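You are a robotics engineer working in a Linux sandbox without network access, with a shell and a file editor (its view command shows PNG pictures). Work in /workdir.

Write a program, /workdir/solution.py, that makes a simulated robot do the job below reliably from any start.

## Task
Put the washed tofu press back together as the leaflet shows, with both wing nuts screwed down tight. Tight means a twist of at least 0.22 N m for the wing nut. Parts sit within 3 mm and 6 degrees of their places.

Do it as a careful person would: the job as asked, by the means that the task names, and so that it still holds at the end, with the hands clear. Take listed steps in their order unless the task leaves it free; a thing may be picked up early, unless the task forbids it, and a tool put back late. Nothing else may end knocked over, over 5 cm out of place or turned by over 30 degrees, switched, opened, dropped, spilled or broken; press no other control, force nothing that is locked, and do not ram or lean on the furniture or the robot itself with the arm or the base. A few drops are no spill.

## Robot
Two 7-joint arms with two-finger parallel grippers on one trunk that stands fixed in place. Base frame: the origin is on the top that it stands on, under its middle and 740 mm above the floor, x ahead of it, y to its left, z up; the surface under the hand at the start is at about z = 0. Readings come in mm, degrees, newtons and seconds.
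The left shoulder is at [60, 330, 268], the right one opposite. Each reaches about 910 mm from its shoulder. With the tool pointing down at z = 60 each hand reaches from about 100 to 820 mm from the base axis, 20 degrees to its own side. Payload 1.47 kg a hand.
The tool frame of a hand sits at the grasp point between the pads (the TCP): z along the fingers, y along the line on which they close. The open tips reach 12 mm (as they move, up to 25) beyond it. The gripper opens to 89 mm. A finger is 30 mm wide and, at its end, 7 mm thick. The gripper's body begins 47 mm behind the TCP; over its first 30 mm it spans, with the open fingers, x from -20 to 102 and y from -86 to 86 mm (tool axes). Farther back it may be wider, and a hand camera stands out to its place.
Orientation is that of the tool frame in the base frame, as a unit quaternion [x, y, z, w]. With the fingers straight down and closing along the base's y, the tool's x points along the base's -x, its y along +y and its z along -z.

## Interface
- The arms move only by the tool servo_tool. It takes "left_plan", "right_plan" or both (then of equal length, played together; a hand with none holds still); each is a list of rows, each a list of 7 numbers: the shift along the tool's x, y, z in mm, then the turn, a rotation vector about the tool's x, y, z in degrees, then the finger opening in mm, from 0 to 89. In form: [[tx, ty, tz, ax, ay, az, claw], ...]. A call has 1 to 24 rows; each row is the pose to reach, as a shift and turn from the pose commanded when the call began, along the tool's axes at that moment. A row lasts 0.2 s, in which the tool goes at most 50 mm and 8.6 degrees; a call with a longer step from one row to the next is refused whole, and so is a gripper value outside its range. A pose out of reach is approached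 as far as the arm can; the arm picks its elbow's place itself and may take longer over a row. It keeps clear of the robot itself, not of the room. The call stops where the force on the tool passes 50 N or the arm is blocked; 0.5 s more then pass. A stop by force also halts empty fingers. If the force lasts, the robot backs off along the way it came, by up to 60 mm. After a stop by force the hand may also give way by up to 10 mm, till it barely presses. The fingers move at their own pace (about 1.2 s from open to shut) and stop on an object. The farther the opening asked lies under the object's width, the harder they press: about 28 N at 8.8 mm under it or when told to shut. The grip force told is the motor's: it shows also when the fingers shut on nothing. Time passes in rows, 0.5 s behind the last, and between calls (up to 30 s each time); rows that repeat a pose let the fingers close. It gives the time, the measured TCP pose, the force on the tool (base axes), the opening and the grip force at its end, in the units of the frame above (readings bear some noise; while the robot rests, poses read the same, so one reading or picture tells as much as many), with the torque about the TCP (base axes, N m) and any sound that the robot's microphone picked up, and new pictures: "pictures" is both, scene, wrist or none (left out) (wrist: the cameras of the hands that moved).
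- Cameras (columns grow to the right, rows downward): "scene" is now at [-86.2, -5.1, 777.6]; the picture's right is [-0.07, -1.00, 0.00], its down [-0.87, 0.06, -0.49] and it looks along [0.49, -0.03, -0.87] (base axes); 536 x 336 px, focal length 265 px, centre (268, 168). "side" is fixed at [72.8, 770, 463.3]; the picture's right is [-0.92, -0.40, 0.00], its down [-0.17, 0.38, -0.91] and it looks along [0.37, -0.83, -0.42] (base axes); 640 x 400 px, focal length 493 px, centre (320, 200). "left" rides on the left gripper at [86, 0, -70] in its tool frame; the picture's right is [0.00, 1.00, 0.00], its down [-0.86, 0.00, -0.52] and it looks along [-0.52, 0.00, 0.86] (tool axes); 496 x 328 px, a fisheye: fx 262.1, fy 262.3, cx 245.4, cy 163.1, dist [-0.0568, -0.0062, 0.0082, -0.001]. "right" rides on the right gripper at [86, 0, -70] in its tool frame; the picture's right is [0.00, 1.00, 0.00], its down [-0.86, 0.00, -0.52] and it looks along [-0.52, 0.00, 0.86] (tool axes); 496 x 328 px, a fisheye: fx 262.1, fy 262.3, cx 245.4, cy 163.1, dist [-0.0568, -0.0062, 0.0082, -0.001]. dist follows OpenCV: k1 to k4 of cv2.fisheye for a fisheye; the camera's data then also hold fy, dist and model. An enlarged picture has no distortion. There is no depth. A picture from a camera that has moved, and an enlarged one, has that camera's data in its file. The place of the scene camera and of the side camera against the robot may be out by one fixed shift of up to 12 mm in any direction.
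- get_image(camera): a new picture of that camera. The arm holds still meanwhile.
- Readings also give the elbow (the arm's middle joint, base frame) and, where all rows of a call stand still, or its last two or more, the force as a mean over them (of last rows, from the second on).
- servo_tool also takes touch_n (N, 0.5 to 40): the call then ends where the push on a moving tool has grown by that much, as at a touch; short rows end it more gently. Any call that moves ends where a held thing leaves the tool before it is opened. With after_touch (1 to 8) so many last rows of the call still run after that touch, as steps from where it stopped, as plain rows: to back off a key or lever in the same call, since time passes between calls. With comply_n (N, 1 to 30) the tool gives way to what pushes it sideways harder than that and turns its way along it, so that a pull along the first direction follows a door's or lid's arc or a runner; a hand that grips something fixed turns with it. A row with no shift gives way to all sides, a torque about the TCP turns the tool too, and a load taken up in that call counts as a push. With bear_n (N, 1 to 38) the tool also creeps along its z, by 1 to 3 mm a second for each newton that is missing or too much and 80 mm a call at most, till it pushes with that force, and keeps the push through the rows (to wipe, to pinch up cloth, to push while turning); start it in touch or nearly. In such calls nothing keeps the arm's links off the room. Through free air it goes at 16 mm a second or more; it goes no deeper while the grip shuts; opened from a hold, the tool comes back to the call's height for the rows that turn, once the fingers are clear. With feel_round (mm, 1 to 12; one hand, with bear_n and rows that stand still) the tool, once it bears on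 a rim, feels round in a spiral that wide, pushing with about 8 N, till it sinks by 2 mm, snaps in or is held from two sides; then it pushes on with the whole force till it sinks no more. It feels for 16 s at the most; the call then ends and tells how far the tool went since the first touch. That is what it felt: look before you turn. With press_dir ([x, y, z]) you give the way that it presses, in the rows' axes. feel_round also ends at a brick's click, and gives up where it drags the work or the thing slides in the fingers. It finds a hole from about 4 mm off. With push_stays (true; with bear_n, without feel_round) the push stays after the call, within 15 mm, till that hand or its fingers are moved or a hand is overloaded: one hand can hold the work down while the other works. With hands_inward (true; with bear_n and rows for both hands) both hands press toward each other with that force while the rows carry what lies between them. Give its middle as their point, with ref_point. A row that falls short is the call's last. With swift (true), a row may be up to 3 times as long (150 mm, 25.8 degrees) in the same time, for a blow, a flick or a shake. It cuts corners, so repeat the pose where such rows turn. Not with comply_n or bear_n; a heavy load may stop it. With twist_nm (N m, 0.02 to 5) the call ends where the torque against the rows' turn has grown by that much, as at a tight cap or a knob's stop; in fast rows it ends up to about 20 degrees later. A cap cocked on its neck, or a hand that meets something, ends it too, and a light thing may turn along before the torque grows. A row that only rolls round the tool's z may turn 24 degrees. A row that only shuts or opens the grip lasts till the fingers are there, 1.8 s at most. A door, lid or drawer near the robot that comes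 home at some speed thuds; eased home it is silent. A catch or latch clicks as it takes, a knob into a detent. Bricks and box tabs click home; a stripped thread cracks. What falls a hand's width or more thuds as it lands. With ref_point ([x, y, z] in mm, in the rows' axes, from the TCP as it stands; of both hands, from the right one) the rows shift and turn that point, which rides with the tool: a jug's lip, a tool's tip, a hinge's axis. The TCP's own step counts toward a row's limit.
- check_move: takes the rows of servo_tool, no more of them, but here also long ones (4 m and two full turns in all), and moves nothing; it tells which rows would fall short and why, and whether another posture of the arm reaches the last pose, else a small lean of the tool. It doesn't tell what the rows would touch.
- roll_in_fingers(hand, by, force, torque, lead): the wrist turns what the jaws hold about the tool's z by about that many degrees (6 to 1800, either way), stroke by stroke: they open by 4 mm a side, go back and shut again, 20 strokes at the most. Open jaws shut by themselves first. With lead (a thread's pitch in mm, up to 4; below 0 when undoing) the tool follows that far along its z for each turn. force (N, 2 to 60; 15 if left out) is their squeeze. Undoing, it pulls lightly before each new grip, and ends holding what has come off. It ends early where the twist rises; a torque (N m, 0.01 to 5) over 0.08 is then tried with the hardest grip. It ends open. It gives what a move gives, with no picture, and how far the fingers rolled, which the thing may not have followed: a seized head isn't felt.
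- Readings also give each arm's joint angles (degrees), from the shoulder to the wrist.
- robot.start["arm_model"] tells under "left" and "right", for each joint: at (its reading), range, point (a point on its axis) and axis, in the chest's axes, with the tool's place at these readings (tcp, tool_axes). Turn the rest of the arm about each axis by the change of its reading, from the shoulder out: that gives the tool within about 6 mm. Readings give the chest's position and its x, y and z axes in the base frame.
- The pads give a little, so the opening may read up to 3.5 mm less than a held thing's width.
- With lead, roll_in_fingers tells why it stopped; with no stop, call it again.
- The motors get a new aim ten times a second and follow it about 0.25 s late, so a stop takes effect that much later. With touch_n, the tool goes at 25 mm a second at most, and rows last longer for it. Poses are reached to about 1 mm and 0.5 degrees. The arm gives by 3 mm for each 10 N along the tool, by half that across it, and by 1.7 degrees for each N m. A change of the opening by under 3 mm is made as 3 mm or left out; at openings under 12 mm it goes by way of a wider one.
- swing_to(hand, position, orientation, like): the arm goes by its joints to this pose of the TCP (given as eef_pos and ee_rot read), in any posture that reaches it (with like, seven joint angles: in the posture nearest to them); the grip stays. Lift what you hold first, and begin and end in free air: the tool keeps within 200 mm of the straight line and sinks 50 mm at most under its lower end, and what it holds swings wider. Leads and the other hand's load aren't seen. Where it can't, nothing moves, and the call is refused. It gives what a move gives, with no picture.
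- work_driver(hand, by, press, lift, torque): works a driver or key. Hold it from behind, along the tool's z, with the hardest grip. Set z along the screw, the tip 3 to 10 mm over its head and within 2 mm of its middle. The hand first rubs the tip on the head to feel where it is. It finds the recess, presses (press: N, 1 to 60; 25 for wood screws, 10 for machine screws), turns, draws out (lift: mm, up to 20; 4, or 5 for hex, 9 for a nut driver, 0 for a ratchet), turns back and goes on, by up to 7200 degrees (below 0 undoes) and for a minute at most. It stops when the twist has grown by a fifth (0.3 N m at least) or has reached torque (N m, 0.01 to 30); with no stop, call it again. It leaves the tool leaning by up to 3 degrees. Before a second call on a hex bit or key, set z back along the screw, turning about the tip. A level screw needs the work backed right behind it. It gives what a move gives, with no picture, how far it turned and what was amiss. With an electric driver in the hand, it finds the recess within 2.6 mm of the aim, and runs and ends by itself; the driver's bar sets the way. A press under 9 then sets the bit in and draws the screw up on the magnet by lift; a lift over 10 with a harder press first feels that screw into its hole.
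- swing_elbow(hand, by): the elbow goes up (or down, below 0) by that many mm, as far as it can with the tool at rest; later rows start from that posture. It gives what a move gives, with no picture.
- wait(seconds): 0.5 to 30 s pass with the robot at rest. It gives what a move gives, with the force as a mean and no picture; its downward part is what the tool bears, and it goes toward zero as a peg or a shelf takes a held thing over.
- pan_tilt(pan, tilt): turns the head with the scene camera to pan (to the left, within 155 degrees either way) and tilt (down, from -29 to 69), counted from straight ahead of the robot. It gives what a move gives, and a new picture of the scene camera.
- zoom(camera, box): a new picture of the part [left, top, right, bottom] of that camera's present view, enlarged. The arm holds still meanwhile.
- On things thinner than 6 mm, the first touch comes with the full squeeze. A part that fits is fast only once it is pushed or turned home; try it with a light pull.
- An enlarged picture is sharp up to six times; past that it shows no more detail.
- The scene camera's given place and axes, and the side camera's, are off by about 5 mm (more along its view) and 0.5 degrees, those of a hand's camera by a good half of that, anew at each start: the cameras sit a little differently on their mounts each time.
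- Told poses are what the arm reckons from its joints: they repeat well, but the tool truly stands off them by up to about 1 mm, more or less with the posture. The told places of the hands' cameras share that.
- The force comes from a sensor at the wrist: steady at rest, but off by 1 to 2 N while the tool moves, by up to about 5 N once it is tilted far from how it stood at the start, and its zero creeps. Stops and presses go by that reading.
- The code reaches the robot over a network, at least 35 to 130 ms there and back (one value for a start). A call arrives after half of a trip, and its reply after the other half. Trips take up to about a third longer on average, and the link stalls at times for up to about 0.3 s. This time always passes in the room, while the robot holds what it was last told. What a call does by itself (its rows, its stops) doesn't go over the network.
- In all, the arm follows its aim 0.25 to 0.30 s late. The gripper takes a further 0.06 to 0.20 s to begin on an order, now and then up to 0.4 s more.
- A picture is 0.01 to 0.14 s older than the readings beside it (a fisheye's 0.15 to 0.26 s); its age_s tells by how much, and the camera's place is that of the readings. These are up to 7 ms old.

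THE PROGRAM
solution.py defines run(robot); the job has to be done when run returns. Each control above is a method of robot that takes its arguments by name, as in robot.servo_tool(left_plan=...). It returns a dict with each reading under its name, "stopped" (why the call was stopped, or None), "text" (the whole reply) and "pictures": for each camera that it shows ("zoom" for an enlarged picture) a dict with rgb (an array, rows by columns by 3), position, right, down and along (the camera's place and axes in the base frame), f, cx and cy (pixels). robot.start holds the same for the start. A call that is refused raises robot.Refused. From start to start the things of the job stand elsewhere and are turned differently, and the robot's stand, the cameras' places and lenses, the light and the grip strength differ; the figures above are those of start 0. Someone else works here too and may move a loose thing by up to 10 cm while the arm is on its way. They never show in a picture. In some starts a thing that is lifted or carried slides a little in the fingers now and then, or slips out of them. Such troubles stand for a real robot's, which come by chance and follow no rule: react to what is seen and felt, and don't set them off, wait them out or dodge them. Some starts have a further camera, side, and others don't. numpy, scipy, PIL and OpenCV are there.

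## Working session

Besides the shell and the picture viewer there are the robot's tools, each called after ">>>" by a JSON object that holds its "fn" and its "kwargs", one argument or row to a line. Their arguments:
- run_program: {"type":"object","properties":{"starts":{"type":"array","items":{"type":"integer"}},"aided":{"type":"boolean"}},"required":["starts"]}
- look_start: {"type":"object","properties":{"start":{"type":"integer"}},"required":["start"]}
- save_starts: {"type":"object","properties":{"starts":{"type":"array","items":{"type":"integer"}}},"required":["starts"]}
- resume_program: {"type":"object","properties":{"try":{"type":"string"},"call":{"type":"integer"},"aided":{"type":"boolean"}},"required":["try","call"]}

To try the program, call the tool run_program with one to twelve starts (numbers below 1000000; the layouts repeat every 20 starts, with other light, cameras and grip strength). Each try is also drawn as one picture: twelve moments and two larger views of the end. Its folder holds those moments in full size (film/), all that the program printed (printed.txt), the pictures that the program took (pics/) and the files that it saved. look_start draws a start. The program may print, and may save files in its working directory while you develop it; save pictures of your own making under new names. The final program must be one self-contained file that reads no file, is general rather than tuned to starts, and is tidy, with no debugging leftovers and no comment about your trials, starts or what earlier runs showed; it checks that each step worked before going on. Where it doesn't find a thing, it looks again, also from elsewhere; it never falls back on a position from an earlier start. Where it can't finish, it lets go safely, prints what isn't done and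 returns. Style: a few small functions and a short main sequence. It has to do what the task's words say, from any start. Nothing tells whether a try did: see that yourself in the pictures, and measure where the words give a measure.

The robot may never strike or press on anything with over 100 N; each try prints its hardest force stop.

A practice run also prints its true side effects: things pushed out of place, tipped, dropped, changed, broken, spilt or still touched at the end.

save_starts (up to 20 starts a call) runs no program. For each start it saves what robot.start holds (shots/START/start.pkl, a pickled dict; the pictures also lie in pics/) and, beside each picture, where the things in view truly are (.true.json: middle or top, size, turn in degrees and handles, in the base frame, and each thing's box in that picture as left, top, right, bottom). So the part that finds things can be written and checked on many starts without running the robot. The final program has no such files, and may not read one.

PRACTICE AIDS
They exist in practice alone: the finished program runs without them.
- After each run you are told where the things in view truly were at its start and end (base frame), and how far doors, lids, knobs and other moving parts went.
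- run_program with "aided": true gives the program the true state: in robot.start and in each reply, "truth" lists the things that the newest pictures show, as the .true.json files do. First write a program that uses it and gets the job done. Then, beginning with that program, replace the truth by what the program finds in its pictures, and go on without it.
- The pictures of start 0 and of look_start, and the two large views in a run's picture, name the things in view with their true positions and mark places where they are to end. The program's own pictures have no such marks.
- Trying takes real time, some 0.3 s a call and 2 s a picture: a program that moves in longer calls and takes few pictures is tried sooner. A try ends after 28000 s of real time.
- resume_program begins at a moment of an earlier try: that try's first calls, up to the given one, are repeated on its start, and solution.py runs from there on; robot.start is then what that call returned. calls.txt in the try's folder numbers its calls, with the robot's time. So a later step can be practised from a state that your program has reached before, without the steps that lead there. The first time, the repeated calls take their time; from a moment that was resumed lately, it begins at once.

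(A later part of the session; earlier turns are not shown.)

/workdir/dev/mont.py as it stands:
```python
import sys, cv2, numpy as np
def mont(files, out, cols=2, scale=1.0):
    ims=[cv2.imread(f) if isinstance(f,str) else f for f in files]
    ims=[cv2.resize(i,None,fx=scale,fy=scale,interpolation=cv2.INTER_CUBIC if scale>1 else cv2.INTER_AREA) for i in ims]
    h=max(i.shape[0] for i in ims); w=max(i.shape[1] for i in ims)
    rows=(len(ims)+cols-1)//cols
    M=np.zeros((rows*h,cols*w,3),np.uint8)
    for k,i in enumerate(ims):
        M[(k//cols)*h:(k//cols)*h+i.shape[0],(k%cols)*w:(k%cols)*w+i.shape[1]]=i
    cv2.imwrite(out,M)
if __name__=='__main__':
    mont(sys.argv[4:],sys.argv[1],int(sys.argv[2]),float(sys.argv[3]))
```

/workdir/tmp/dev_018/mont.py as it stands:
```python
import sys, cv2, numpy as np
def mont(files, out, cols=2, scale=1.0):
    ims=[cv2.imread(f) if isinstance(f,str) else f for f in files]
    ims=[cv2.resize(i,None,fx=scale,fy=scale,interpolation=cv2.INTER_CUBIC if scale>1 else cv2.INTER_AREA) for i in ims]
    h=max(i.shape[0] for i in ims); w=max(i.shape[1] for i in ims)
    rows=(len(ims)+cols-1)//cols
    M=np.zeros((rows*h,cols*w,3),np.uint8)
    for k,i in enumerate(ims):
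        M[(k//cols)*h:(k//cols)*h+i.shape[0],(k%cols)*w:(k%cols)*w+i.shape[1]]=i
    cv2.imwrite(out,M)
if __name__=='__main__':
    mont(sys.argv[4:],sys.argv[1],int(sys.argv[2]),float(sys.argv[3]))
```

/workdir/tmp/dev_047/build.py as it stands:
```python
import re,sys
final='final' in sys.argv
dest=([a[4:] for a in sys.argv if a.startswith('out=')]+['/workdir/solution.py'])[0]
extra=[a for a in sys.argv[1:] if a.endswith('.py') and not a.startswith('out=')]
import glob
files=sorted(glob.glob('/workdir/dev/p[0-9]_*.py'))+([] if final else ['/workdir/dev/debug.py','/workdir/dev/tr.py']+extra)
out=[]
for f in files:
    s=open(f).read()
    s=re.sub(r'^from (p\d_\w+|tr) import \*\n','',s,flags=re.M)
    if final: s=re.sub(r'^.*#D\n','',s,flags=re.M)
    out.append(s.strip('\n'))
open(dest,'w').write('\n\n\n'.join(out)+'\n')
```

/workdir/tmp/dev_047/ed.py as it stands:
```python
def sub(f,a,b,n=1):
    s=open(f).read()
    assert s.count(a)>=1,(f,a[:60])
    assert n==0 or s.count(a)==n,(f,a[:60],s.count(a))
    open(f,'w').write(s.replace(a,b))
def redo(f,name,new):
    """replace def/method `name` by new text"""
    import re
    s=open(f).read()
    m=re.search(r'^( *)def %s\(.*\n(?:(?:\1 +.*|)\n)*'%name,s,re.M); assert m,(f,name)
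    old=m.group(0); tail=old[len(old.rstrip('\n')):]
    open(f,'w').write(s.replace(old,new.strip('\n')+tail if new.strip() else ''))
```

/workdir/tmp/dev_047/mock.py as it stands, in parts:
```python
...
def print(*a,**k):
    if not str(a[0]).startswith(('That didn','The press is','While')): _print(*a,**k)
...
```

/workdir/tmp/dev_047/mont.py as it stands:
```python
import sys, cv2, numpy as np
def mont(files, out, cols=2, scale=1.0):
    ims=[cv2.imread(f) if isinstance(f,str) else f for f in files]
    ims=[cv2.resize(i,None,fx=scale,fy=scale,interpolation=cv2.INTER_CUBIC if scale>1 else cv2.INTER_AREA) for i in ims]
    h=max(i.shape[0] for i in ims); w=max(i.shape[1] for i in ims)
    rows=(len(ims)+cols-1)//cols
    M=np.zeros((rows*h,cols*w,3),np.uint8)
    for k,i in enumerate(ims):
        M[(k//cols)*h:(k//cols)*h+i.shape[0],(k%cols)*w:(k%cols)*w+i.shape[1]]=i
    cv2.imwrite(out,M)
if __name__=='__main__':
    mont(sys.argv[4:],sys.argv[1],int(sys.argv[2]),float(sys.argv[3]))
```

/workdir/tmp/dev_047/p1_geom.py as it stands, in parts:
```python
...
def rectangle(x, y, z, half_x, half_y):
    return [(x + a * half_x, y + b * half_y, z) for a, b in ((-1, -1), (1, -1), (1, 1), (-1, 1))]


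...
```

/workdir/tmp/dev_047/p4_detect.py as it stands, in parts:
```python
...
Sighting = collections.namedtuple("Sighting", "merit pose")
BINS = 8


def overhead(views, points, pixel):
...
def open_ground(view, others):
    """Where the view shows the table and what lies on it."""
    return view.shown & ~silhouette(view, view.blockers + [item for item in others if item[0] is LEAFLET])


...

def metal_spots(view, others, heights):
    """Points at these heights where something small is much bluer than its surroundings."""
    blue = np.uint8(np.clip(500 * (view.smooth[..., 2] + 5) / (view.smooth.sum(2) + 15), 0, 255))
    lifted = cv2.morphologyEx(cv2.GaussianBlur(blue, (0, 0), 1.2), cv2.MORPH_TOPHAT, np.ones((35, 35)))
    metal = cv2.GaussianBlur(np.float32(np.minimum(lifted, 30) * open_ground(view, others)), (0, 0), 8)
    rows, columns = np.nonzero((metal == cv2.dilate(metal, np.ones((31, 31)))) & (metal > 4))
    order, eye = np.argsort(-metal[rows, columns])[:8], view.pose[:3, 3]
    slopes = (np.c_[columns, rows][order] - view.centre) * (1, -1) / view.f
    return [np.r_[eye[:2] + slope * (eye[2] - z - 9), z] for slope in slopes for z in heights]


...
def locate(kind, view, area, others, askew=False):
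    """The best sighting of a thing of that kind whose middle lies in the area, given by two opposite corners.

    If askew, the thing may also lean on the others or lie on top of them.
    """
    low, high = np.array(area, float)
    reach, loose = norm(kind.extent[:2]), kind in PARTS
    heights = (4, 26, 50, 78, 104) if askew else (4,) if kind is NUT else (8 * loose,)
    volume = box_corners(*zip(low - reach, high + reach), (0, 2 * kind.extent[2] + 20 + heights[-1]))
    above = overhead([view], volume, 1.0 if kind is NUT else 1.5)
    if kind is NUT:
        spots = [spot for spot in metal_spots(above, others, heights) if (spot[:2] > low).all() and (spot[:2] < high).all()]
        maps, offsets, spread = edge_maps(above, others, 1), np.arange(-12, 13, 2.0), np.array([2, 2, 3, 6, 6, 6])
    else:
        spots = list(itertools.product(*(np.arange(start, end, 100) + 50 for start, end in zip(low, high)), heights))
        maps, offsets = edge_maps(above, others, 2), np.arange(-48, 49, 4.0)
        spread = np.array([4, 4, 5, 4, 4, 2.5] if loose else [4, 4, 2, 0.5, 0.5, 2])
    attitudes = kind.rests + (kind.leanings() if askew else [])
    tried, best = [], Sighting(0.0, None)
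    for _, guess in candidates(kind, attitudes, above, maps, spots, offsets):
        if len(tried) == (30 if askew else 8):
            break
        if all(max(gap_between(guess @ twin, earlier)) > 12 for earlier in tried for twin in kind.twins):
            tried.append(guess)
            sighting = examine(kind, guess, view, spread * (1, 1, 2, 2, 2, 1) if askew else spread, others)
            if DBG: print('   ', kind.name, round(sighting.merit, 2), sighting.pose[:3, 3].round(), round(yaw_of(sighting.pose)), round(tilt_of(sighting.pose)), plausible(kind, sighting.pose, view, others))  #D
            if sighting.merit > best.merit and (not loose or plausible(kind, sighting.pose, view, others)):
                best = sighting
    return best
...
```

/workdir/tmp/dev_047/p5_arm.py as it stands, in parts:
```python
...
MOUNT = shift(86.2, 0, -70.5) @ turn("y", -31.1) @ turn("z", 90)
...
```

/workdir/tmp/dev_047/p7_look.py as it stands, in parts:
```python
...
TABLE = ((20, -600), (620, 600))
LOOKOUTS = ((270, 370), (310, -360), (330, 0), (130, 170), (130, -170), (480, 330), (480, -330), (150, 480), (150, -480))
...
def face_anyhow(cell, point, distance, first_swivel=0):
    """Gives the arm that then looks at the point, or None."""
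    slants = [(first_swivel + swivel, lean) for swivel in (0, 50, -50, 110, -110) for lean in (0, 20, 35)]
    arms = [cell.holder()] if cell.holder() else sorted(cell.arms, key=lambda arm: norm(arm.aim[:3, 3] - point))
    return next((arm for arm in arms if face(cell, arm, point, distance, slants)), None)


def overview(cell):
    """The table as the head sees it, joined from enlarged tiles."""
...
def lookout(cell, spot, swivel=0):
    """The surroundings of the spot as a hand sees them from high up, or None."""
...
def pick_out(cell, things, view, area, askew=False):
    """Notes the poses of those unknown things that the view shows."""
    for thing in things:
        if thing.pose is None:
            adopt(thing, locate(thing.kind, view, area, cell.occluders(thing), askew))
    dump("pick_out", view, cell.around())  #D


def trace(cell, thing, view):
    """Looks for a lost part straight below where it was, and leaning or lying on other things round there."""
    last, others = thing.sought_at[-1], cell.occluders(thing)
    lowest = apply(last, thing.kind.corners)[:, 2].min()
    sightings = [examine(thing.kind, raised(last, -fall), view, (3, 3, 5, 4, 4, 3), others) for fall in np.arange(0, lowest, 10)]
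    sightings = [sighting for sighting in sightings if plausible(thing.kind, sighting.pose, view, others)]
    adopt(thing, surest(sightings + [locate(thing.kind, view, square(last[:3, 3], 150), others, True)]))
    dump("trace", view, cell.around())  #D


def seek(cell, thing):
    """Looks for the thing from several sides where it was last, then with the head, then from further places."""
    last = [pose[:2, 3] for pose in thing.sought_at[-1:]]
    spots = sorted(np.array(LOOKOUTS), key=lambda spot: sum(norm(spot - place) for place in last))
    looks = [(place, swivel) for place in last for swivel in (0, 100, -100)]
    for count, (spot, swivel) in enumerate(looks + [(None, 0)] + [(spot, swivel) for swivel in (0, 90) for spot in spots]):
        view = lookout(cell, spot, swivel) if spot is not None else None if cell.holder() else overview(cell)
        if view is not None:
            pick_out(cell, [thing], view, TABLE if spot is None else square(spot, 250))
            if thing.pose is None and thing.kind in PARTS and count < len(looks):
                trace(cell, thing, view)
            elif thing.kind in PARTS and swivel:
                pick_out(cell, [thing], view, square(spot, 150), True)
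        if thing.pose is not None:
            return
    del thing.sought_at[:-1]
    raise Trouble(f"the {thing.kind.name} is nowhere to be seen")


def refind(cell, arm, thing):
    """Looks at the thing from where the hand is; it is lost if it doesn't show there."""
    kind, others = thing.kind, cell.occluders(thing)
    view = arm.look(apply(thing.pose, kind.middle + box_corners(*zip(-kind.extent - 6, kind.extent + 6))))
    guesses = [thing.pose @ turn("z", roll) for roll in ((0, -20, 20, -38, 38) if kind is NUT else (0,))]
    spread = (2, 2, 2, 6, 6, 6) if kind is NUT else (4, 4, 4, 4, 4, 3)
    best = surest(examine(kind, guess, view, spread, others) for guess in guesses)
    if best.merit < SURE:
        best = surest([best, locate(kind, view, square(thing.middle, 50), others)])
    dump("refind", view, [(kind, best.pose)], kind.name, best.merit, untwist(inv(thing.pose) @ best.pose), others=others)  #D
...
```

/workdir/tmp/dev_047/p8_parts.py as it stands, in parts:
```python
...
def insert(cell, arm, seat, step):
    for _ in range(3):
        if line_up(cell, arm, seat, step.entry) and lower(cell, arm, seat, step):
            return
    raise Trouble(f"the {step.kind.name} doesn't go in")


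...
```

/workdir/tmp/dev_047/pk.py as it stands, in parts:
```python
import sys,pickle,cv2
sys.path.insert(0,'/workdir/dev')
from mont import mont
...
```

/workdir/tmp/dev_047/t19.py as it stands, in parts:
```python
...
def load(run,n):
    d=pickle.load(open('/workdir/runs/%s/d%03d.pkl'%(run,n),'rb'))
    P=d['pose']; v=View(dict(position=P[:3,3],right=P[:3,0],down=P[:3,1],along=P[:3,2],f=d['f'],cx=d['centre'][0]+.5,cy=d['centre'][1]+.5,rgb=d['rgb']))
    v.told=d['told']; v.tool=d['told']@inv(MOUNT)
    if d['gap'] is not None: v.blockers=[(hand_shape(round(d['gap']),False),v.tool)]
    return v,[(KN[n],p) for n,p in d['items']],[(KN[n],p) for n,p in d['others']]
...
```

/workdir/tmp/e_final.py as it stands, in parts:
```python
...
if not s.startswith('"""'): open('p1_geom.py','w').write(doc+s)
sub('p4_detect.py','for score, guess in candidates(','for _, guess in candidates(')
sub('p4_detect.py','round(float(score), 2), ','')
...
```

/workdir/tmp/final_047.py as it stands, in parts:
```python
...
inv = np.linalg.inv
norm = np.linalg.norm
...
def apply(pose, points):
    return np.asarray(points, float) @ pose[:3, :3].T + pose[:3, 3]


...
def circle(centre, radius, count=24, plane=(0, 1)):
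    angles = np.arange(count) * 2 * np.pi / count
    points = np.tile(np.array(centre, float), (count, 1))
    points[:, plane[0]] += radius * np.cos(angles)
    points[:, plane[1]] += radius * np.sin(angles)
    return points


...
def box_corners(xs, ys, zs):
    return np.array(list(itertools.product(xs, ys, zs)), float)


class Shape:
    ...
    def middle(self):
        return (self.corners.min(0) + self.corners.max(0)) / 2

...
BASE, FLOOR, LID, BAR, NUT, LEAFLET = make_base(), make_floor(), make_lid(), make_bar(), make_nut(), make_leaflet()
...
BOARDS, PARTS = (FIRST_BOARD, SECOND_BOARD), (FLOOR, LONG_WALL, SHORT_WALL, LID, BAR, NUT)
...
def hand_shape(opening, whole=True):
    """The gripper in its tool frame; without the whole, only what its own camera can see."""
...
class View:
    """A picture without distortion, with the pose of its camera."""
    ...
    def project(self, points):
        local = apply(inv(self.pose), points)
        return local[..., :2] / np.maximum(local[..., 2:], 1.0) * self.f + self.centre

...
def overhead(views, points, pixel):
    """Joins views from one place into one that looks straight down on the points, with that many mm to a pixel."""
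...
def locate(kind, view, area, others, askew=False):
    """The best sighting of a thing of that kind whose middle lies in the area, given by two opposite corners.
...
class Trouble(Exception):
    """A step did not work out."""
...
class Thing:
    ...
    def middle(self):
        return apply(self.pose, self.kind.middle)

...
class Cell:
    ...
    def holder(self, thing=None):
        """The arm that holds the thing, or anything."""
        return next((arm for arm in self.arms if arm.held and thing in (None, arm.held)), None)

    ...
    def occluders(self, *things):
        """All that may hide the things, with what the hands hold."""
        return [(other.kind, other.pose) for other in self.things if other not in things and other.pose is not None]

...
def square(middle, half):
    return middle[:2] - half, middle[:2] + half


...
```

View /workdir/tmp/m.png

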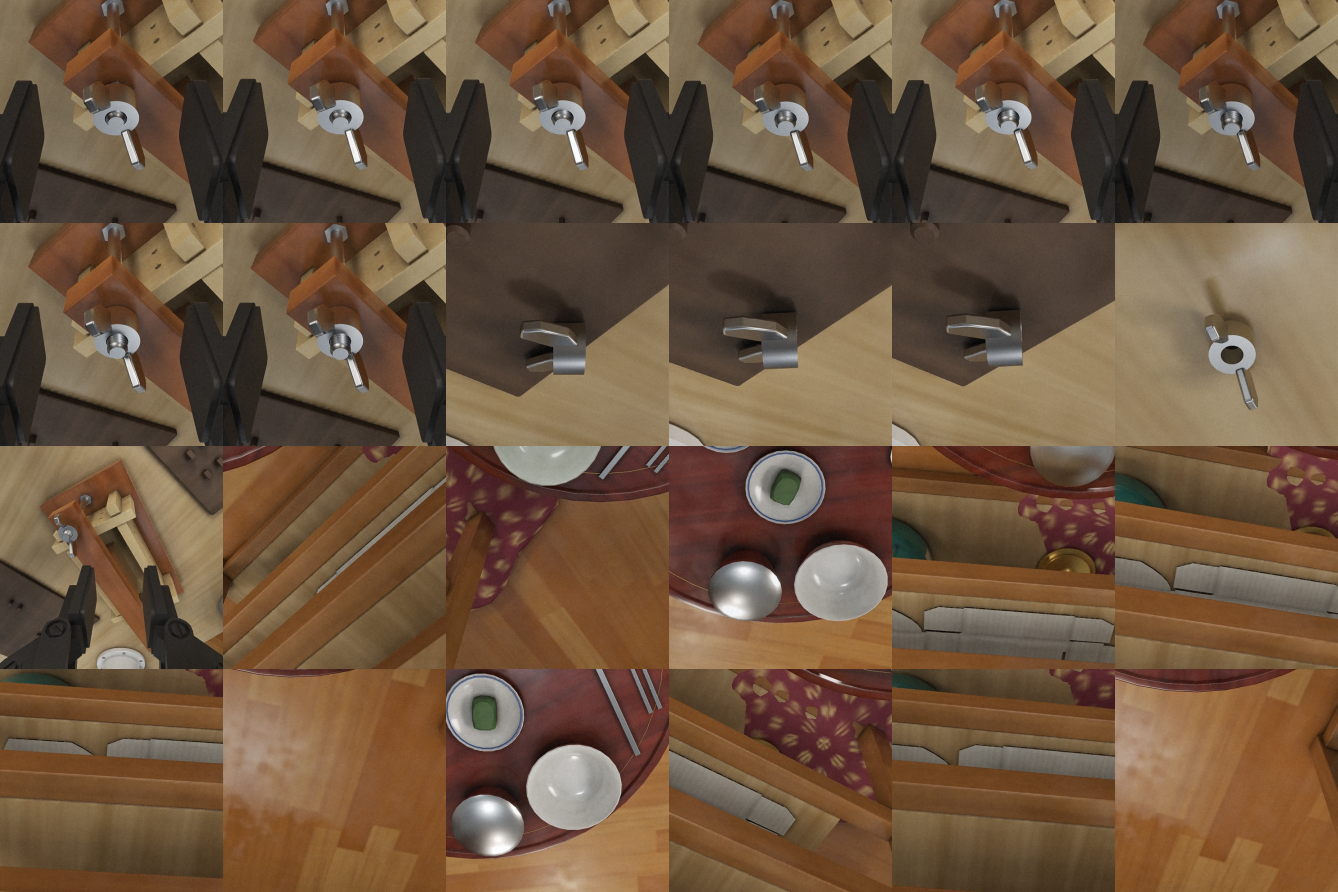

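```bash
cd /workdir; cat dev/p3_fit.py | sed -n 1,141p; sed -n '/^class Kind/,/^def make_base/p' dev/p2_shapes.py; grep -n "sought_at\|\.lose()\|least_merit\|TABLE\b" dev/p*.py
```

```text
from p1_geom import *
# ---------------------------------------------------------------- pictures and edge fitting

class View:
    """A picture without distortion, with the pose of its camera."""

    def __init__(self, picture, correction=np.eye(4), blockers=()):
        told = shift(*picture["position"])
        axes = np.array([picture["right"], picture["down"], picture["along"]]).T
        told[:3, :3] = Rotation.from_matrix(axes).as_matrix()
        self.told, self.pose = told, told @ correction
        self.f, self.centre = picture["f"], np.array([picture["cx"], picture["cy"]]) - 0.5
        self.rgb = picture["rgb"].astype(np.float32)
        self.smooth = cv2.GaussianBlur(self.rgb, (0, 0), 0.7)
        self.blockers = list(blockers)
        self.shown = np.ones(self.rgb.shape[:2], bool)

    def project(self, points):
        local = apply(inv(self.pose), points)
        return local[..., :2] / np.maximum(local[..., 2:], 1.0) * self.f + self.centre

    def contains(self, pixels, border=3):
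        inner = np.clip(pixels, border, np.array(self.shown.shape[::-1]) - 1 - border)
        return (inner == pixels).all(-1) & self.shown[inner[..., 1].astype(int), inner[..., 0].astype(int)]

    def sample(self, pixels):
        pixels = pixels.astype(np.float32)
        return cv2.remap(self.smooth, pixels[..., 0], pixels[..., 1], cv2.INTER_CUBIC,
                         borderMode=cv2.BORDER_REPLICATE)

    def blocked(self, points, others=()):
        """Which points are hidden by the hand or by the other things."""
        hidden = np.zeros(len(points), bool)
        for shape, pose in self.blockers + list(others):
            back = inv(pose)
            hidden |= shape.hides(apply(back, self.pose[:3, 3]), apply(back, points), 1.0)
        return hidden

    def visible_edges(self, shape, pose, others=()):
        eye = apply(inv(pose), self.pose[:3, 3])
        points, ways = shape.edges_from(eye)
        keep = self.contains(self.project(apply(pose, points)))
        keep &= np.abs((unit(points - eye) * ways).sum(1)) < 0.96
        points, ways = points[keep], ways[keep]
        keep = ~shape.hides(eye, points, -0.08) & ~self.blocked(apply(pose, points), others)
        return points[keep], ways[keep]

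    def slopes(self, points, ways, reach):
        """How sharply the colour changes across each edge point, in steps of half a pixel to either side."""
        pixels = self.project(points)
        along = unit(self.project(points + 0.1 * ways) - pixels)
        normals = along[:, ::-1] * (1, -1)
        steps = np.arange(-np.ceil(reach) - 1.5, np.ceil(reach) + 1.6, 0.5)
        line = pixels[:, None] + steps[:, None] * normals[:, None]
        profile = sum(self.sample(line + side * along[:, None]) for side in (-1.5, 0, 1.5)) / 3
        slope = norm(profile[:, 2:] - profile[:, :-2], axis=2) / (profile[:, 1:-1].mean(2) + 100) * 100
        return pixels, normals, steps[1:-1], slope

    def match_edges(self, points, ways, reach):
        """For each edge point: its pixel, its normal, and the offset and strength of the edge found along that."""
        pixels, normals, steps, slope = self.slopes(points, ways, reach)
        before, here, after = slope[:, :-2], slope[:, 1:-1], slope[:, 2:]
        places = steps[1:-1] + 0.25 * np.clip((after - before) / np.maximum(2 * here - before - after, 1e-6), -1, 1)
        merit = ((here >= before) & (here > after)) * np.minimum(here, 30) * np.exp(-2 * (places / reach) ** 2)
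        best = np.arange(len(points)), merit.argmax(1)
        return pixels, normals, places[best], here[best] * (merit[best] > 0)

    def sensitivity(self, pose, points, pixels, normals):
        """Pixels that each edge point moves along its normal for each mm and degree of the pose."""
        moved = [self.project(apply(pose @ twist(0.05 * step), points)) for step in np.eye(6)]
        return np.stack([((m - pixels) * normals).sum(1) / 0.05 for m in moved], 1)

    def scale_at(self, points):
        return self.f / np.median(apply(inv(self.pose), points)[:, 2])


def search(shape, guess, view, spread, others=()):
    """The pose within about twice the spread of the guess whose edges meet the most contrast."""
    points, ways = view.visible_edges(shape, guess, others)
    if len(points) < 12:
        return guess
    random = np.random.default_rng(0)
    chosen = random.permutation(len(points))[:250]
    points, ways = points[chosen], ways[chosen]
    world, turned = apply(guess, points), ways @ guess[:3, :3].T
    rows = view.sensitivity(guess, points, *view.slopes(world, turned, 1)[:2]) * spread
    reach = float(np.clip(2.5 * np.percentile(norm(rows, axis=1), 90), 3, 80))
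    _, _, steps, slope = view.slopes(world, turned, reach)
    contrast = np.clip((slope - 1.5) / 9, 0, 1).astype(np.float32) ** 0.7
    tries, width = random.normal(size=(3000, 6)), reach / 6
    for _ in range(6):
        size = 2 * int(width) + 1
        soft = cv2.blur(cv2.dilate(contrast, np.ones((1, size))), (size, 1))
        soft -= soft.mean(1, keepdims=True)
        columns = np.clip(np.round((tries @ rows.T - steps[0]) * 2), 0, len(steps) - 1).astype(int)
        score = soft[np.arange(len(points)), columns].mean(1) - 0.004 * (tries ** 2).sum(1)
        best = tries[np.argsort(-score)[:25]]
        width *= 0.6
        wander = np.linalg.cholesky(inv(rows.T @ rows / len(rows) / max(width, 0.5) ** 2 + 4 * np.eye(6)))
        tries = np.vstack([best, np.repeat(best, 40, 0) + 0.6 * random.normal(size=(1000, 6)) @ wander.T])
    return guess @ twist(best[0] * spread)


def fit(shape, guess, views, spread, others=()):
    """Finds a pose near the guess from the edges in the views, of which the first should be the widest.

    spread tells how far the guess may be out along and about the shape's axes.
    Gives the pose, the share of its edges that were found (the direction with the fewest counts for half), and the
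    information that the edges held.
    """
    spread = np.array(spread, float)
    prior = np.diag(1.0 / spread ** 2)
    pose, information = search(shape, guess, views[0], spread, others), np.zeros((6, 6))
    for stage in range(6):
        if stage % 3 == 0:
            edges = [view.visible_edges(shape, pose, others) for view in views]
        rows, offsets, weights, limits, hits, facings = [], [], [], [], [], []
        for view, (points, ways) in zip(views, edges):
            if len(points) == 0:
                continue
            scale = view.scale_at(apply(pose, points))
            width = max(2.0, 0.45 * scale) * (1 + 2 * 0.5 ** stage)
            pixels, normals, offset, strength = view.match_edges(apply(pose, points), ways @ pose[:3, :3].T, width)
            rows.append(view.sensitivity(pose, points, pixels, normals))
            offsets.append(offset)
            weights.append(np.clip((strength - 1.5) / 6, 0, 1))
            limits.append(np.full(len(offset), width / 4))
            hits.append((strength > 3) & (np.abs(offset) < max(1.0, 0.3 * scale)))
            facings.append(normals)
        if sum(map(len, rows)) < 12:
            return guess, 0.0, information
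        rows, offsets, weights, limits, hits, facings = map(np.concatenate, (rows, offsets, weights, limits, hits, facings))
        step = np.zeros(6)
        for loose in (3, 1.5, 1, 1):
            weight = weights / (1 + ((offsets - rows @ step) / (loose * limits)) ** 2) / (2 * limits) ** 2
            information = (rows.T * weight) @ rows
            step = np.linalg.solve(information + prior,
                                   rows.T @ (weight * offsets) - prior @ untwist(inv(guess) @ pose))
        pose = pose @ twist(step)
    facing = (facings @ circle((0, 0), 1, 16).T) ** 4
    return pose, (hits.mean() + (hits @ facing / (facing.sum(0) + 0.5)).min()) / 2, information
class Kind(Shape):
    """A shape with a name, the poses in which it looks the same, the ways it can lie, and faces to take it by."""

    def __init__(self, name, spacing=2.0, least_merit=SURE):
        super().__init__(spacing)
        self.name, self.twins, self.pinches = name, [np.eye(4), turn("z", 180)], []
        self.rests, self.least_merit = [np.eye(4)], least_merit

    def grounded(self, attitude):
        """The pose in that attitude with the middle over the origin and the lowest corner at its level."""
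        x, y, _ = apply(attitude, self.middle)
        return shift(-x, -y, -apply(attitude, self.corners)[:, 2].min()) @ attitude

    def settled(self, pose):
        """The pose tipped into the nearest of the ways in which the thing can lie."""
        up = max((pose[:3, :3] @ (rest @ twin)[2, :3] for rest in self.rests for twin in self.twins), key=lambda way: way[2])
        righting = unit(np.cross(up, (0, 0, 1))) * np.degrees(np.arccos(min(1, up[2])))
        return (shift(*apply(pose, self.middle)[:2], apply(pose, self.corners)[:, 2].min())
                @ self.grounded(twist([0, 0, 0, *righting]) @ pose))

    def twofold(self, attitude):
        """Whether the thing looks the same after half a turn on the table."""
        return any((attitude @ twin @ inv(attitude))[2, 2] > 0.99 for twin in self.twins[1:])

    def leanings(self):
        """Ways in which it can lie against other things."""
        tilts = [("x", 22), ("x", 45), ("x", 68), ("y", 18), ("y", 38)]
        return [self.grounded(turn(axis, side * angle) @ rest) for rest in self.rests for axis, angle in tilts
                for side in ((1,) if self.twofold(rest) else SIDES) if angle < 60 or len(self.rests) == 1]

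    def allow_rest(self, attitude):
        self.rests.append(self.grounded(attitude))

    def allow_flip(self, height):
        self.twins += [twin @ shift(z=height) @ turn("x", 180) for twin in self.twins]

    def pinch(self, frame, width, half_x, half_z, dislike=0):
        """Two faces that lie the width apart along the frame's y."""
        self.pinches.append((frame, width, half_x, half_z, dislike))


def make_base():
dev/p2_shapes.py:16:    def __init__(self, name, spacing=2.0, least_merit=SURE):
dev/p2_shapes.py:19:        self.rests, self.least_merit = [np.eye(4)], least_merit
dev/p5_arm.py:163:            thing.lose()
dev/p6_cell.py:15:        self.sought_at, self.stuck_at, self.shifts = [], [], 0
dev/p6_cell.py:26:        self.sought_at.append(self.pose)
dev/p7_look.py:4:TABLE = ((20, -600), (620, 600))
dev/p7_look.py:73:    if merit > thing.kind.least_merit and sum(gap_between(pose, earlier)[0] < 15 for earlier in thing.sought_at) < 3:
dev/p7_look.py:87:    last, others = thing.sought_at[-1], cell.occluders(thing)
dev/p7_look.py:97:    last = [pose[:2, 3] for pose in thing.sought_at[-1:]]
dev/p7_look.py:103:            pick_out(cell, [thing], view, TABLE if spot is None else square(spot, 250))
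dev/p7_look.py:110:    del thing.sought_at[:-1]
dev/p7_look.py:127:        thing.lose()
dev/p7_look.py:132:    whole = Kind("press", least_merit=LIKELY)
dev/p7_look.py:142:    press.lose()
dev/p8_parts.py:66:                    thing.sought_at.clear()
dev/p8_parts.py:154:            if clearance(skin + move, obstacles, 2) < least or max(*(TABLE[0] - spot), *(spot - TABLE[1])) > -20 - distance / 3:
dev/p8_parts.py:224:    thing.lose()
dev/p8_parts.py:316:        thing.lose()
dev/p8_parts.py:398:        thing.lose()
dev/p9_nuts.py:136:    nut.lose()
dev/p9_nuts.py:255:    lost = [thing for thing in cell.of(*PARTS) if thing.pose is None and thing.sought_at]
dev/p9_nuts.py:268:    pick_out(cell, cell.of(LEAFLET, BASE), view, TABLE)
dev/p9_nuts.py:274:    pick_out(cell, cell.of(*PARTS), view, TABLE)
```

```bash
cd /workdir; ls shots/6 shots/6/pics; python3 - <<'EOF'
import pickle,numpy as np,cv2,sys
sys.path.insert(0,'dev')
from mont import mont
ims=[]
for s in range(20):
    p=pickle.load(open(f'shots/{s}/start.pkl','rb'))['pictures']['scene']
    xs,ys=np.arange(1000,-300,-6.),np.arange(1000,-1000,-6.)
    g=np.stack(np.broadcast_arrays(xs[:,None],ys[None],0.),-1)-p['position']
    z=g@p['along']; u=g@p['right']/z*p['f']+p['cx']; v=g@p['down']/z*p['f']+p['cy']
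    im=cv2.remap(np.array(p['rgb'],np.uint8)[...,::-1].copy(),u.astype('f4'),v.astype('f4'),1)
    f=lambda x,y:(int((1000-y)/6),int((1000-x)/6))
    cv2.rectangle(im,f(20,-600),f(620,600),(0,255,0),1); cv2.putText(im,str(s),(3,14),0,.5,(255,255,255))
    ims.append(im)
mont(ims,'tmp/m.png',4,1.0)
EOF
```

```text
shots/6:
pics
start.pkl

shots/6/pics:
000_left.json
000_left.png
000_left.true.json
000_right.json
000_right.png
000_right.true.json
000_scene.json
000_scene.png
000_scene.true.json
000_side.json
000_side.png
000_side.true.json
```

View /workdir/tmp/m.png

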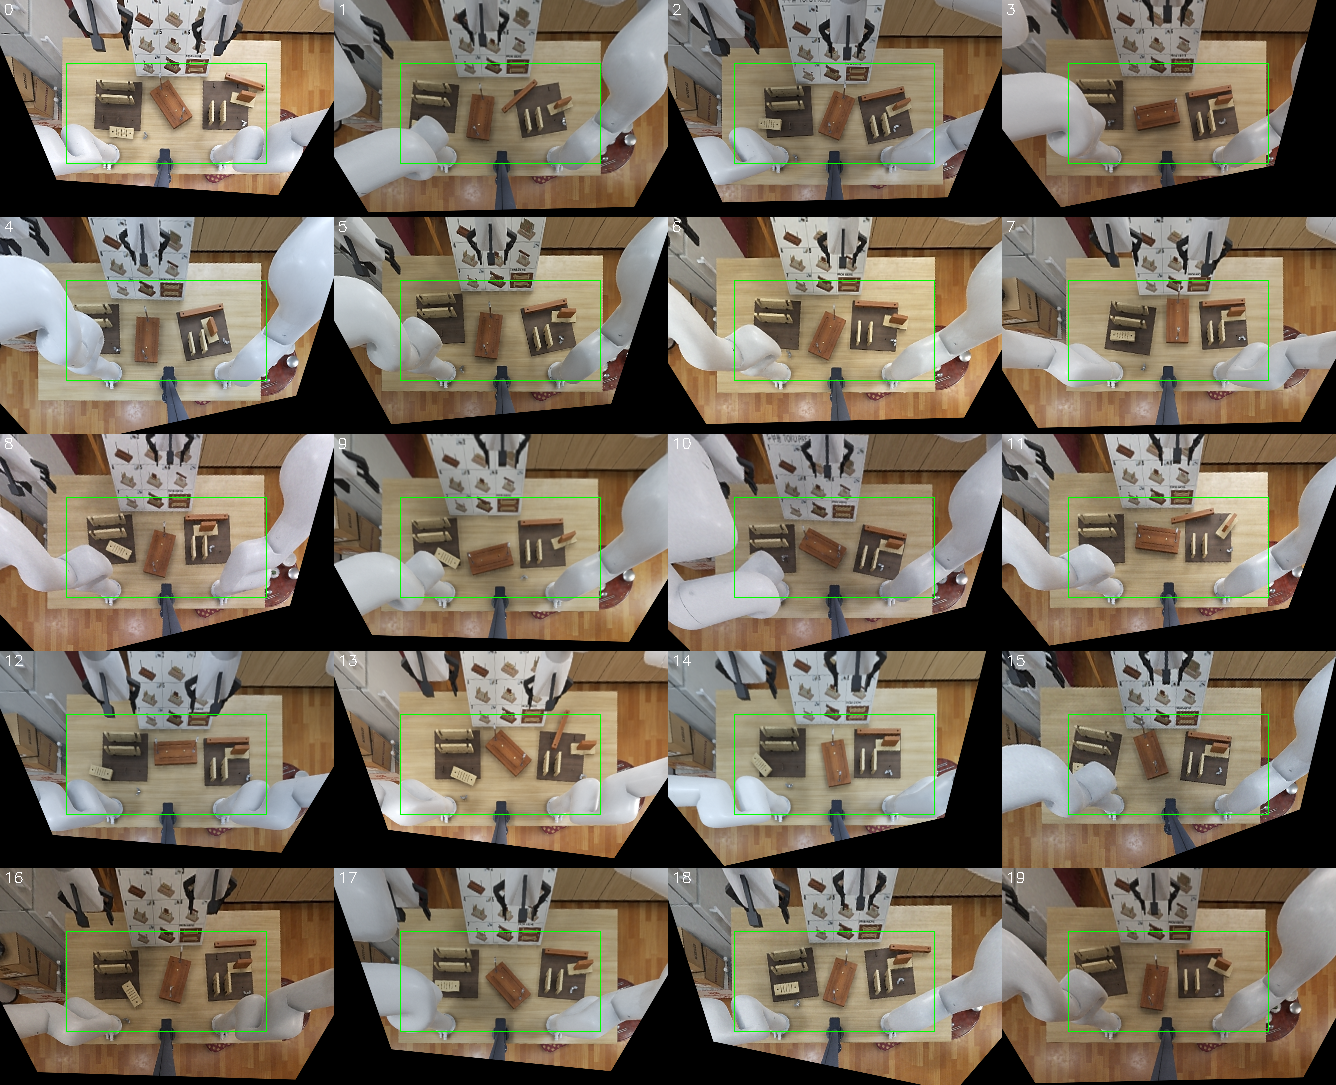

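```bash
cd /workdir; cat > tmp/t30.py <<'EOF'
import sys,json,glob,time
sys.path.insert(0,'/workdir/dev')
exec(open('/workdir/tmp/final_047.py').read())
from mont import mont
P='/workdir/runs/047_start106/pics/'
def pic(i):
    j=json.load(open(P+f'{i}_zoom.json')); j['rgb']=cv2.imread(P+f'{i}_zoom.png')[...,::-1].copy(); return j
ids=sorted(int(f.split('/')[-1].split('_')[0]) for f in glob.glob(P+'*_zoom.json'))
groups=[]
for i in ids:
    if groups and i-groups[-1][-1]==1: groups[-1].append(i)
    else: groups.append([i])
groups=[g for g in groups if len(g)==4 and g[0]>900]
hand=hand_shape(89,False)
def view_of(g):
    tiles=[]
    for i in g:
        v=View(pic(i)); v.blockers=[(hand,v.pose@inv(MOUNT))]; tiles.append(v)
    c=tiles[0].pose; point=c[:3,3]+440*c[:3,2]
    return overhead(tiles,box_corners(*zip(*square(point,330)),(0,70)),0.9),point
if __name__=='__main__':
    ims=[]
    for g in groups[:5]+[g for g in groups if 2200<g[0]<2480]:
        v,p=view_of(g)
        m,pose=locate(NUT,v,square(p,250),[])
        m2,pose2=locate(NUT,v,square(p,150),[],True)
        print(g[0],p.round(),'plain %.2f'%m,None if pose is None else pose[:3,3].round(),'askew %.2f'%m2,None if pose2 is None else pose2[:3,3].round(),flush=True)
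        im=np.uint8(v.rgb[...,::-1]).copy()
        for q,c in ((pose,(0,255,0)),(pose2,(0,0,255))):
            if q is not None: cv2.circle(im,v.project(q[:3,3]).astype(int).tolist(),30,c,2)
        cv2.putText(im,str(g[0]),(5,30),0,1,(255,255,255),2); ims.append(cv2.resize(im,(440,440)))
    mont(ims[:6],'/workdir/tmp/m.png',3,1.0)
EOF
python3 tmp/t30.py; sed -n '/def check_hold/,/^    def [a-z_]*(self.*):$/p' dev/p5_arm.py; sed -n '/    def look/,$p' dev/p5_arm.py; grep -n "^SURE\|SURE, " dev/p*.py | head -2
```

```text
933 [ 371. -433.    2.] plain 0.65 [ 328. -655.   20.] askew 0.00 None
952 [ 275. -676.    0.] plain 0.57 [ 366. -840.   18.] askew 0.56 [ 306. -755.    8.]
960 [ 271. -676.    0.] plain 0.66 [ 401. -710.   19.] askew 0.66 [ 387. -672.   11.]
968 [ 276. -676.    0.] plain 0.68 [ 202. -833.   18.] askew 0.69 [ 201. -833.   19.]
984 [ 201. -834.   -0.] plain 0.62 [ 274. -862.   15.] askew 0.71 [ 270. -863.   15.]
2201 [ 412. -828.   -0.] plain 0.75 [ 463. -748.   13.] askew 0.74 [ 464. -748.   13.]
2217 [ 464. -749.    0.] plain 0.66 [ 424. -933.   19.] askew 0.69 [ 319. -902.    3.]
2226 [ 462. -748.    1.] plain 0.66 [ 476. -691.   13.] askew 0.66 [ 464. -705.   11.]
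2234 [ 464. -749.   -1.] plain 0.70 [ 296. -844.   14.] askew 0.42 [ 439. -765.    8.]
2256 [ 150. -480.   -0.] plain 0.87 [ 340. -431.    8.] askew 0.00 None
2290 [ 342. -430.    1.] plain 0.71 [ 284. -679.   19.] askew 0.43 [ 278. -396.   15.]
2297 [ 343. -429.    1.] plain 0.72 [ 314. -634.   15.] askew 0.41 [ 285. -378.    9.]
2315 [ 317. -635.    1.] plain 0.56 [ 439. -666.    5.] askew 0.58 [ 435. -667.    7.]
2323 [ 315. -636.    0.] plain 0.69 [ 382. -719.   19.] askew 0.67 [ 412. -674.   20.]
2339 [ 383. -721.    0.] plain 0.65 [ 427. -886.   20.] askew 0.66 [ 440. -852.   17.]
2347 [ 380. -720.    1.] plain 0.66 [ 453. -724.   19.] askew 0.66 [ 445. -680.   15.]
2363 [ 445. -681.   -0.] plain 0.66 [ 413. -849.   14.] askew 0.65 [ 406. -815.   23.]
2380 [ 441. -868.   -0.] plain 0.66 [ 410. -901.   19.] askew 0.63 [ 422. -898.   17.]
2388 [ 439. -868.   -0.] plain 0.72 [ 461. -858.   20.] askew 0.71 [ 469. -829.   21.]
2404 [ 468. -831.    1.] plain 0.63 [ 416. -886.   20.] askew 0.67 [ 438. -877.   23.]
2412 [ 467. -834.    1.] plain 0.72 [ 488. -746.   10.] askew 0.70 [ 488. -746.   10.]
2428 [ 491. -746.   -1.] plain 0.63 [ 427. -925.   20.] askew 0.64 [ 430. -855.   23.]
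2436 [ 489. -745.   -1.] plain 0.68 [ 474. -743.   11.] askew 0.66 [ 483. -778.   26.]
2444 [ 489. -746.    0.] plain 0.73 [ 310. -847.   15.] askew 0.43 [ 456. -768.   13.]
2466 [ 481. -330.   -1.] plain 0.89 [ 359. -435.    2.] askew 0.90 [ 358. -435.    0.]
    def check_hold(self):
        if self.held and (self.gap < self.opening + 4 or "left the tool" in str(self.reply["stopped"])):
            thing, self.held = self.held, None
            thing.pose = self.load_pose
            thing.lose()
            raise Trouble(f"the {thing.kind.name} slipped out")

    def rows_to(self, goal, step, degrees):
    def look(self, points, settle=True):
        if settle:
            self.reply = self.robot.wait(seconds=0.5)
            self.check_hold()
        picture = self.robot.zoom(camera=self.name, box=self.box_round(points))["pictures"]["zoom"]
        view = View(picture, self.correction)
        view.tool = view.told @ inv(MOUNT)
        view.gap = self.gap  #D
        view.blockers = [(hand_shape(round(self.gap), False), view.tool)] + self.blockers
        self.bias = inv(self.pose) @ view.tool
        if self.held:
            self.held.pose = self.load_pose
        return view
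dev/p2_shapes.py:9:SURE, LIKELY = 0.68, 0.55
```

View /workdir/tmp/m.png

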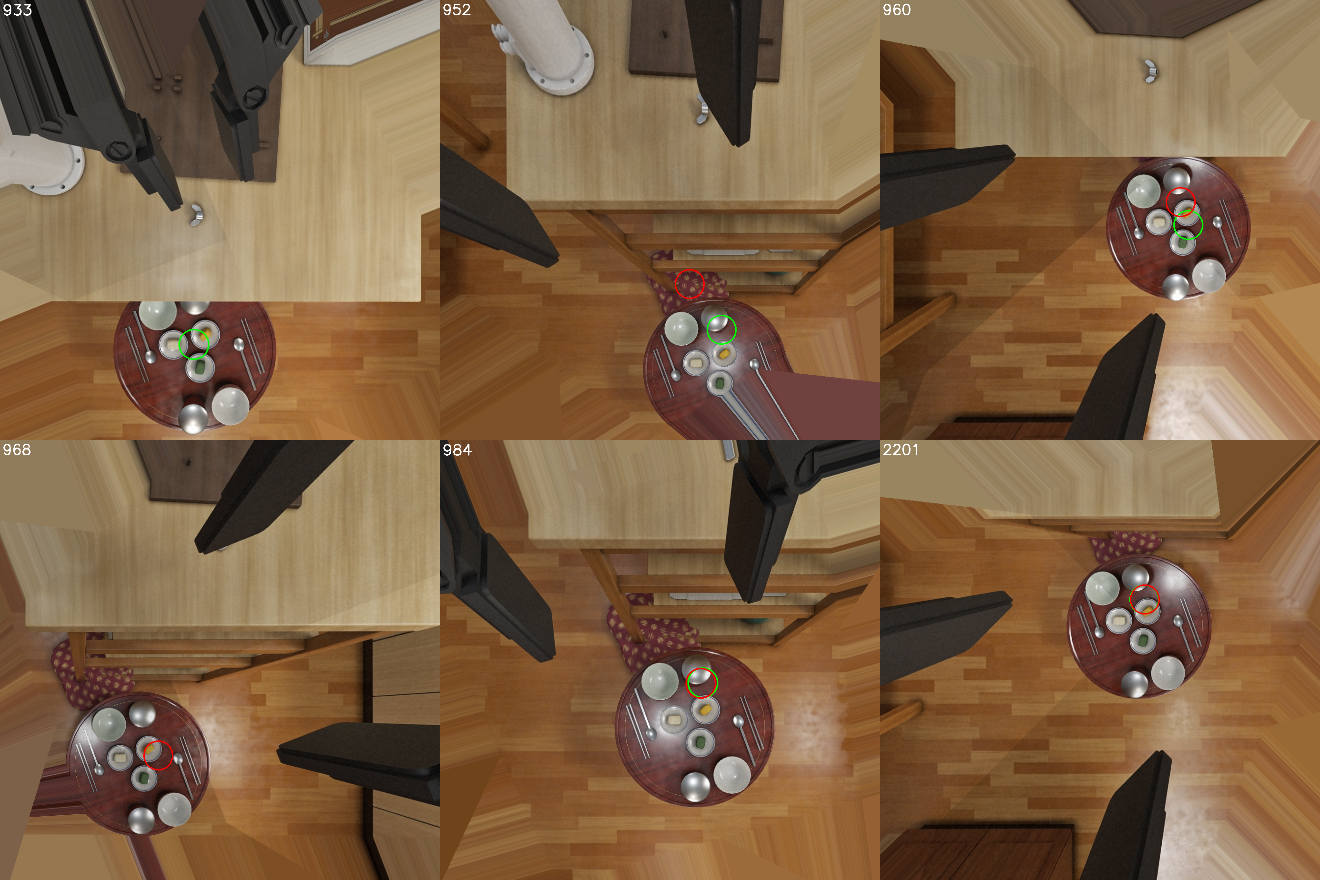

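```bash
cd /workdir/dev; python3 - <<'EOF'
from ed import *
sub('p4_detect.py','BINS = 8\n','BINS = 8\nTABLE, TABLE_RIM = ((20, -600), (620, 600)), ((-40, -620), (720, 620))\n')
sub('p7_look.py','TABLE = ((20, -600), (620, 600))\n','')
redo('p4_detect.py','metal_spots','''
def metal_spots(view, others, heights, low, high):
    """Points at these heights, between the two corners, where something small is much bluer than its surroundings."""
    blue = np.uint8(np.clip(500 * (view.smooth[..., 2] + 5) / (view.smooth.sum(2) + 15), 0, 255))
    lifted = cv2.morphologyEx(cv2.GaussianBlur(blue, (0, 0), 1.2), cv2.MORPH_TOPHAT, np.ones((35, 35)))
    metal = cv2.GaussianBlur(np.float32(np.minimum(lifted, 30) * open_ground(view, others)), (0, 0), 8)
    rows, columns = np.nonzero((metal == cv2.dilate(metal, np.ones((31, 31)))) & (metal > 4))
    order, eye = np.argsort(-metal[rows, columns]), view.pose[:3, 3]
    slopes = (np.c_[columns, rows][order] - view.centre) * (1, -1) / view.f
    spots = [np.r_[eye[:2] + slope * (eye[2] - z - 9), z] for slope in slopes for z in heights]
    return [spot for spot in spots if (spot[:2] > low).all() and (spot[:2] < high).all()][:10 * len(heights)]
''')
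sub('p4_detect.py','''        spots = [spot for spot in metal_spots(above, others, heights) if (spot[:2] > low).all() and (spot[:2] < high).all()]
''','''        spots = metal_spots(above, others, heights, low, high)
''')
sub('p4_detect.py','    low, high = np.array(area, float)\n','    low, high = np.clip(np.array(area, float), *TABLE_RIM)\n')
sub('p7_look.py','''def trace(cell, thing, view):''','''def trace(cell, thing, view, last):''')
sub('p7_look.py','''    last, others = thing.sought_at[-1], cell.occluders(thing)
    lowest = apply(last, thing.kind.corners)[:, 2].min()
''','''    others, lowest = cell.occluders(thing), apply(last, thing.kind.corners)[:, 2].min()
''')
redo('p7_look.py','seek','''
def seek(cell, thing):
    """Looks for the thing from several sides where it was last, then with the head, then from further places."""
    last = thing.sought_at[-1:]
    spots = sorted(np.array(LOOKOUTS), key=lambda spot: sum(norm(spot - pose[:2, 3]) for pose in last))
    looks = [(pose[:2, 3], swivel) for pose in last for swivel in (0, 100, -100)]
    for count, (spot, swivel) in enumerate(looks + [(None, 0)] + [(spot, swivel) for swivel in (0, 90) for spot in spots]):
        view = lookout(cell, spot, swivel) if spot is not None else None if cell.holder() else overview(cell)
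        if view is not None:
            pick_out(cell, [thing], view, TABLE if spot is None else square(spot, 250))
            if thing.pose is None and thing.kind in PARTS and count < len(looks):
                trace(cell, thing, view, *last)
            elif thing.kind in PARTS and swivel:
                pick_out(cell, [thing], view, square(spot, 150), True)
        if thing.pose is not None and confirmed(cell, thing):
            return
    thing.sought_at = last
    raise Trouble(f"the {thing.kind.name} is nowhere to be seen")


def confirmed(cell, thing):
    """What shows beyond the table's sides may pass for a part, so a sighting near them takes a second look, from inside."""
    y = thing.middle[1]
    arm = face_anyhow(cell, thing.middle, 280) if thing.kind in PARTS and abs(y) > TABLE[1][1] - 100 else None
    if arm is not None:
        refind(cell, arm, thing)
    return thing.pose is not None
''')
EOF
python3 build.py final out=/workdir/tmp/cand.py; cd ..; sed -e 's#tmp/final_047.py#tmp/cand.py#' tmp/t30.py > tmp/t31.py; cat >> tmp/t31.py <<'EOF'
EOF
python3 - <<'EOF'
s=open('/workdir/tmp/t31.py').read().split("if __name__")[0]
exec(s)
sel=[g for g in groups if g[0] in (933,952,960,968,2256,2290,2297,2315,2323,2466)]
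views=[view_of(g) for g in sel]
for rim in (-620,-680):
    TABLE_RIM=((-40,rim),(720,620)); print('rim',rim)
    for g,(v,p) in zip(sel,views):
        t=time.time(); m,pose=locate(NUT,v,square(p,250),[]); t=time.time()-t
        m2,pose2=locate(NUT,v,square(p,150),[],True)
        print(g[0],p.round(),'plain %.2f'%m,None if pose is None else pose[:3,3].round(),'%.1fs'%t,'askew %.2f'%m2,None if pose2 is None else pose2[:3,3].round(),flush=True)
EOF
```

```text
rim -620
933 [ 371. -433.    2.] plain 0.86 [ 342. -431.    7.] 1.2s askew 0.89 [ 342. -431.    3.]
952 [ 275. -676.    0.] plain 0.70 [ 341. -437.   11.] 1.0s askew 0.00 None
960 [ 271. -676.    0.] plain 0.73 [ 341. -432.    6.] 0.9s askew 0.53 [ 402. -604.   22.]
968 [ 276. -676.    0.] plain 0.43 [ 280. -462.   15.] 0.8s askew 0.32 [ 416. -603.   25.]
2256 [ 150. -480.   -0.] plain 0.86 [ 340. -431.    9.] 1.1s askew 0.45 [  22. -378.    9.]
2290 [ 342. -430.    1.] plain 0.90 [ 355. -437.    2.] 1.2s askew 0.91 [ 355. -437.    1.]
2297 [ 343. -429.    1.] plain 0.88 [ 354. -437.    2.] 1.1s askew 0.91 [ 354. -437.    1.]
2315 [ 317. -635.    1.] plain 0.93 [ 355. -443.    2.] 1.0s askew 0.00 None
2323 [ 315. -636.    0.] plain 0.90 [ 355. -439.    0.] 1.0s askew 0.00 None
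2466 [ 481. -330.   -1.] plain 0.89 [ 359. -435.    2.] 0.9s askew 0.90 [ 358. -435.    0.]
rim -680
933 [ 371. -433.    2.] plain 0.86 [ 342. -431.    7.] 1.1s askew 0.89 [ 342. -431.    3.]
952 [ 275. -676.    0.] plain 0.70 [ 341. -437.   11.] 1.0s askew 0.28 [ 145. -641.   41.]
960 [ 271. -676.    0.] plain 0.73 [ 341. -432.    6.] 0.9s askew 0.41 [ 352. -595.   22.]
968 [ 276. -676.    0.] plain 0.51 [  80. -643.   13.] 0.9s askew 0.48 [ 437. -653.   19.]
2256 [ 150. -480.   -0.] plain 0.86 [ 340. -431.    9.] 1.1s askew 0.45 [  22. -378.    9.]
2290 [ 342. -430.    1.] plain 0.71 [ 284. -679.   19.] 1.2s askew 0.91 [ 355. -437.    1.]
2297 [ 343. -429.    1.] plain 0.72 [ 314. -634.   15.] 1.1s askew 0.91 [ 354. -437.    1.]
2315 [ 317. -635.    1.] plain 0.93 [ 355. -443.    2.] 1.0s askew 0.58 [ 435. -667.    7.]
2323 [ 315. -636.    0.] plain 0.90 [ 355. -439.    0.] 1.1s askew 0.67 [ 409. -629.   19.]
2466 [ 481. -330.   -1.] plain 0.89 [ 359. -435.    2.] 1.0s askew 0.90 [ 358. -435.    0.]
```

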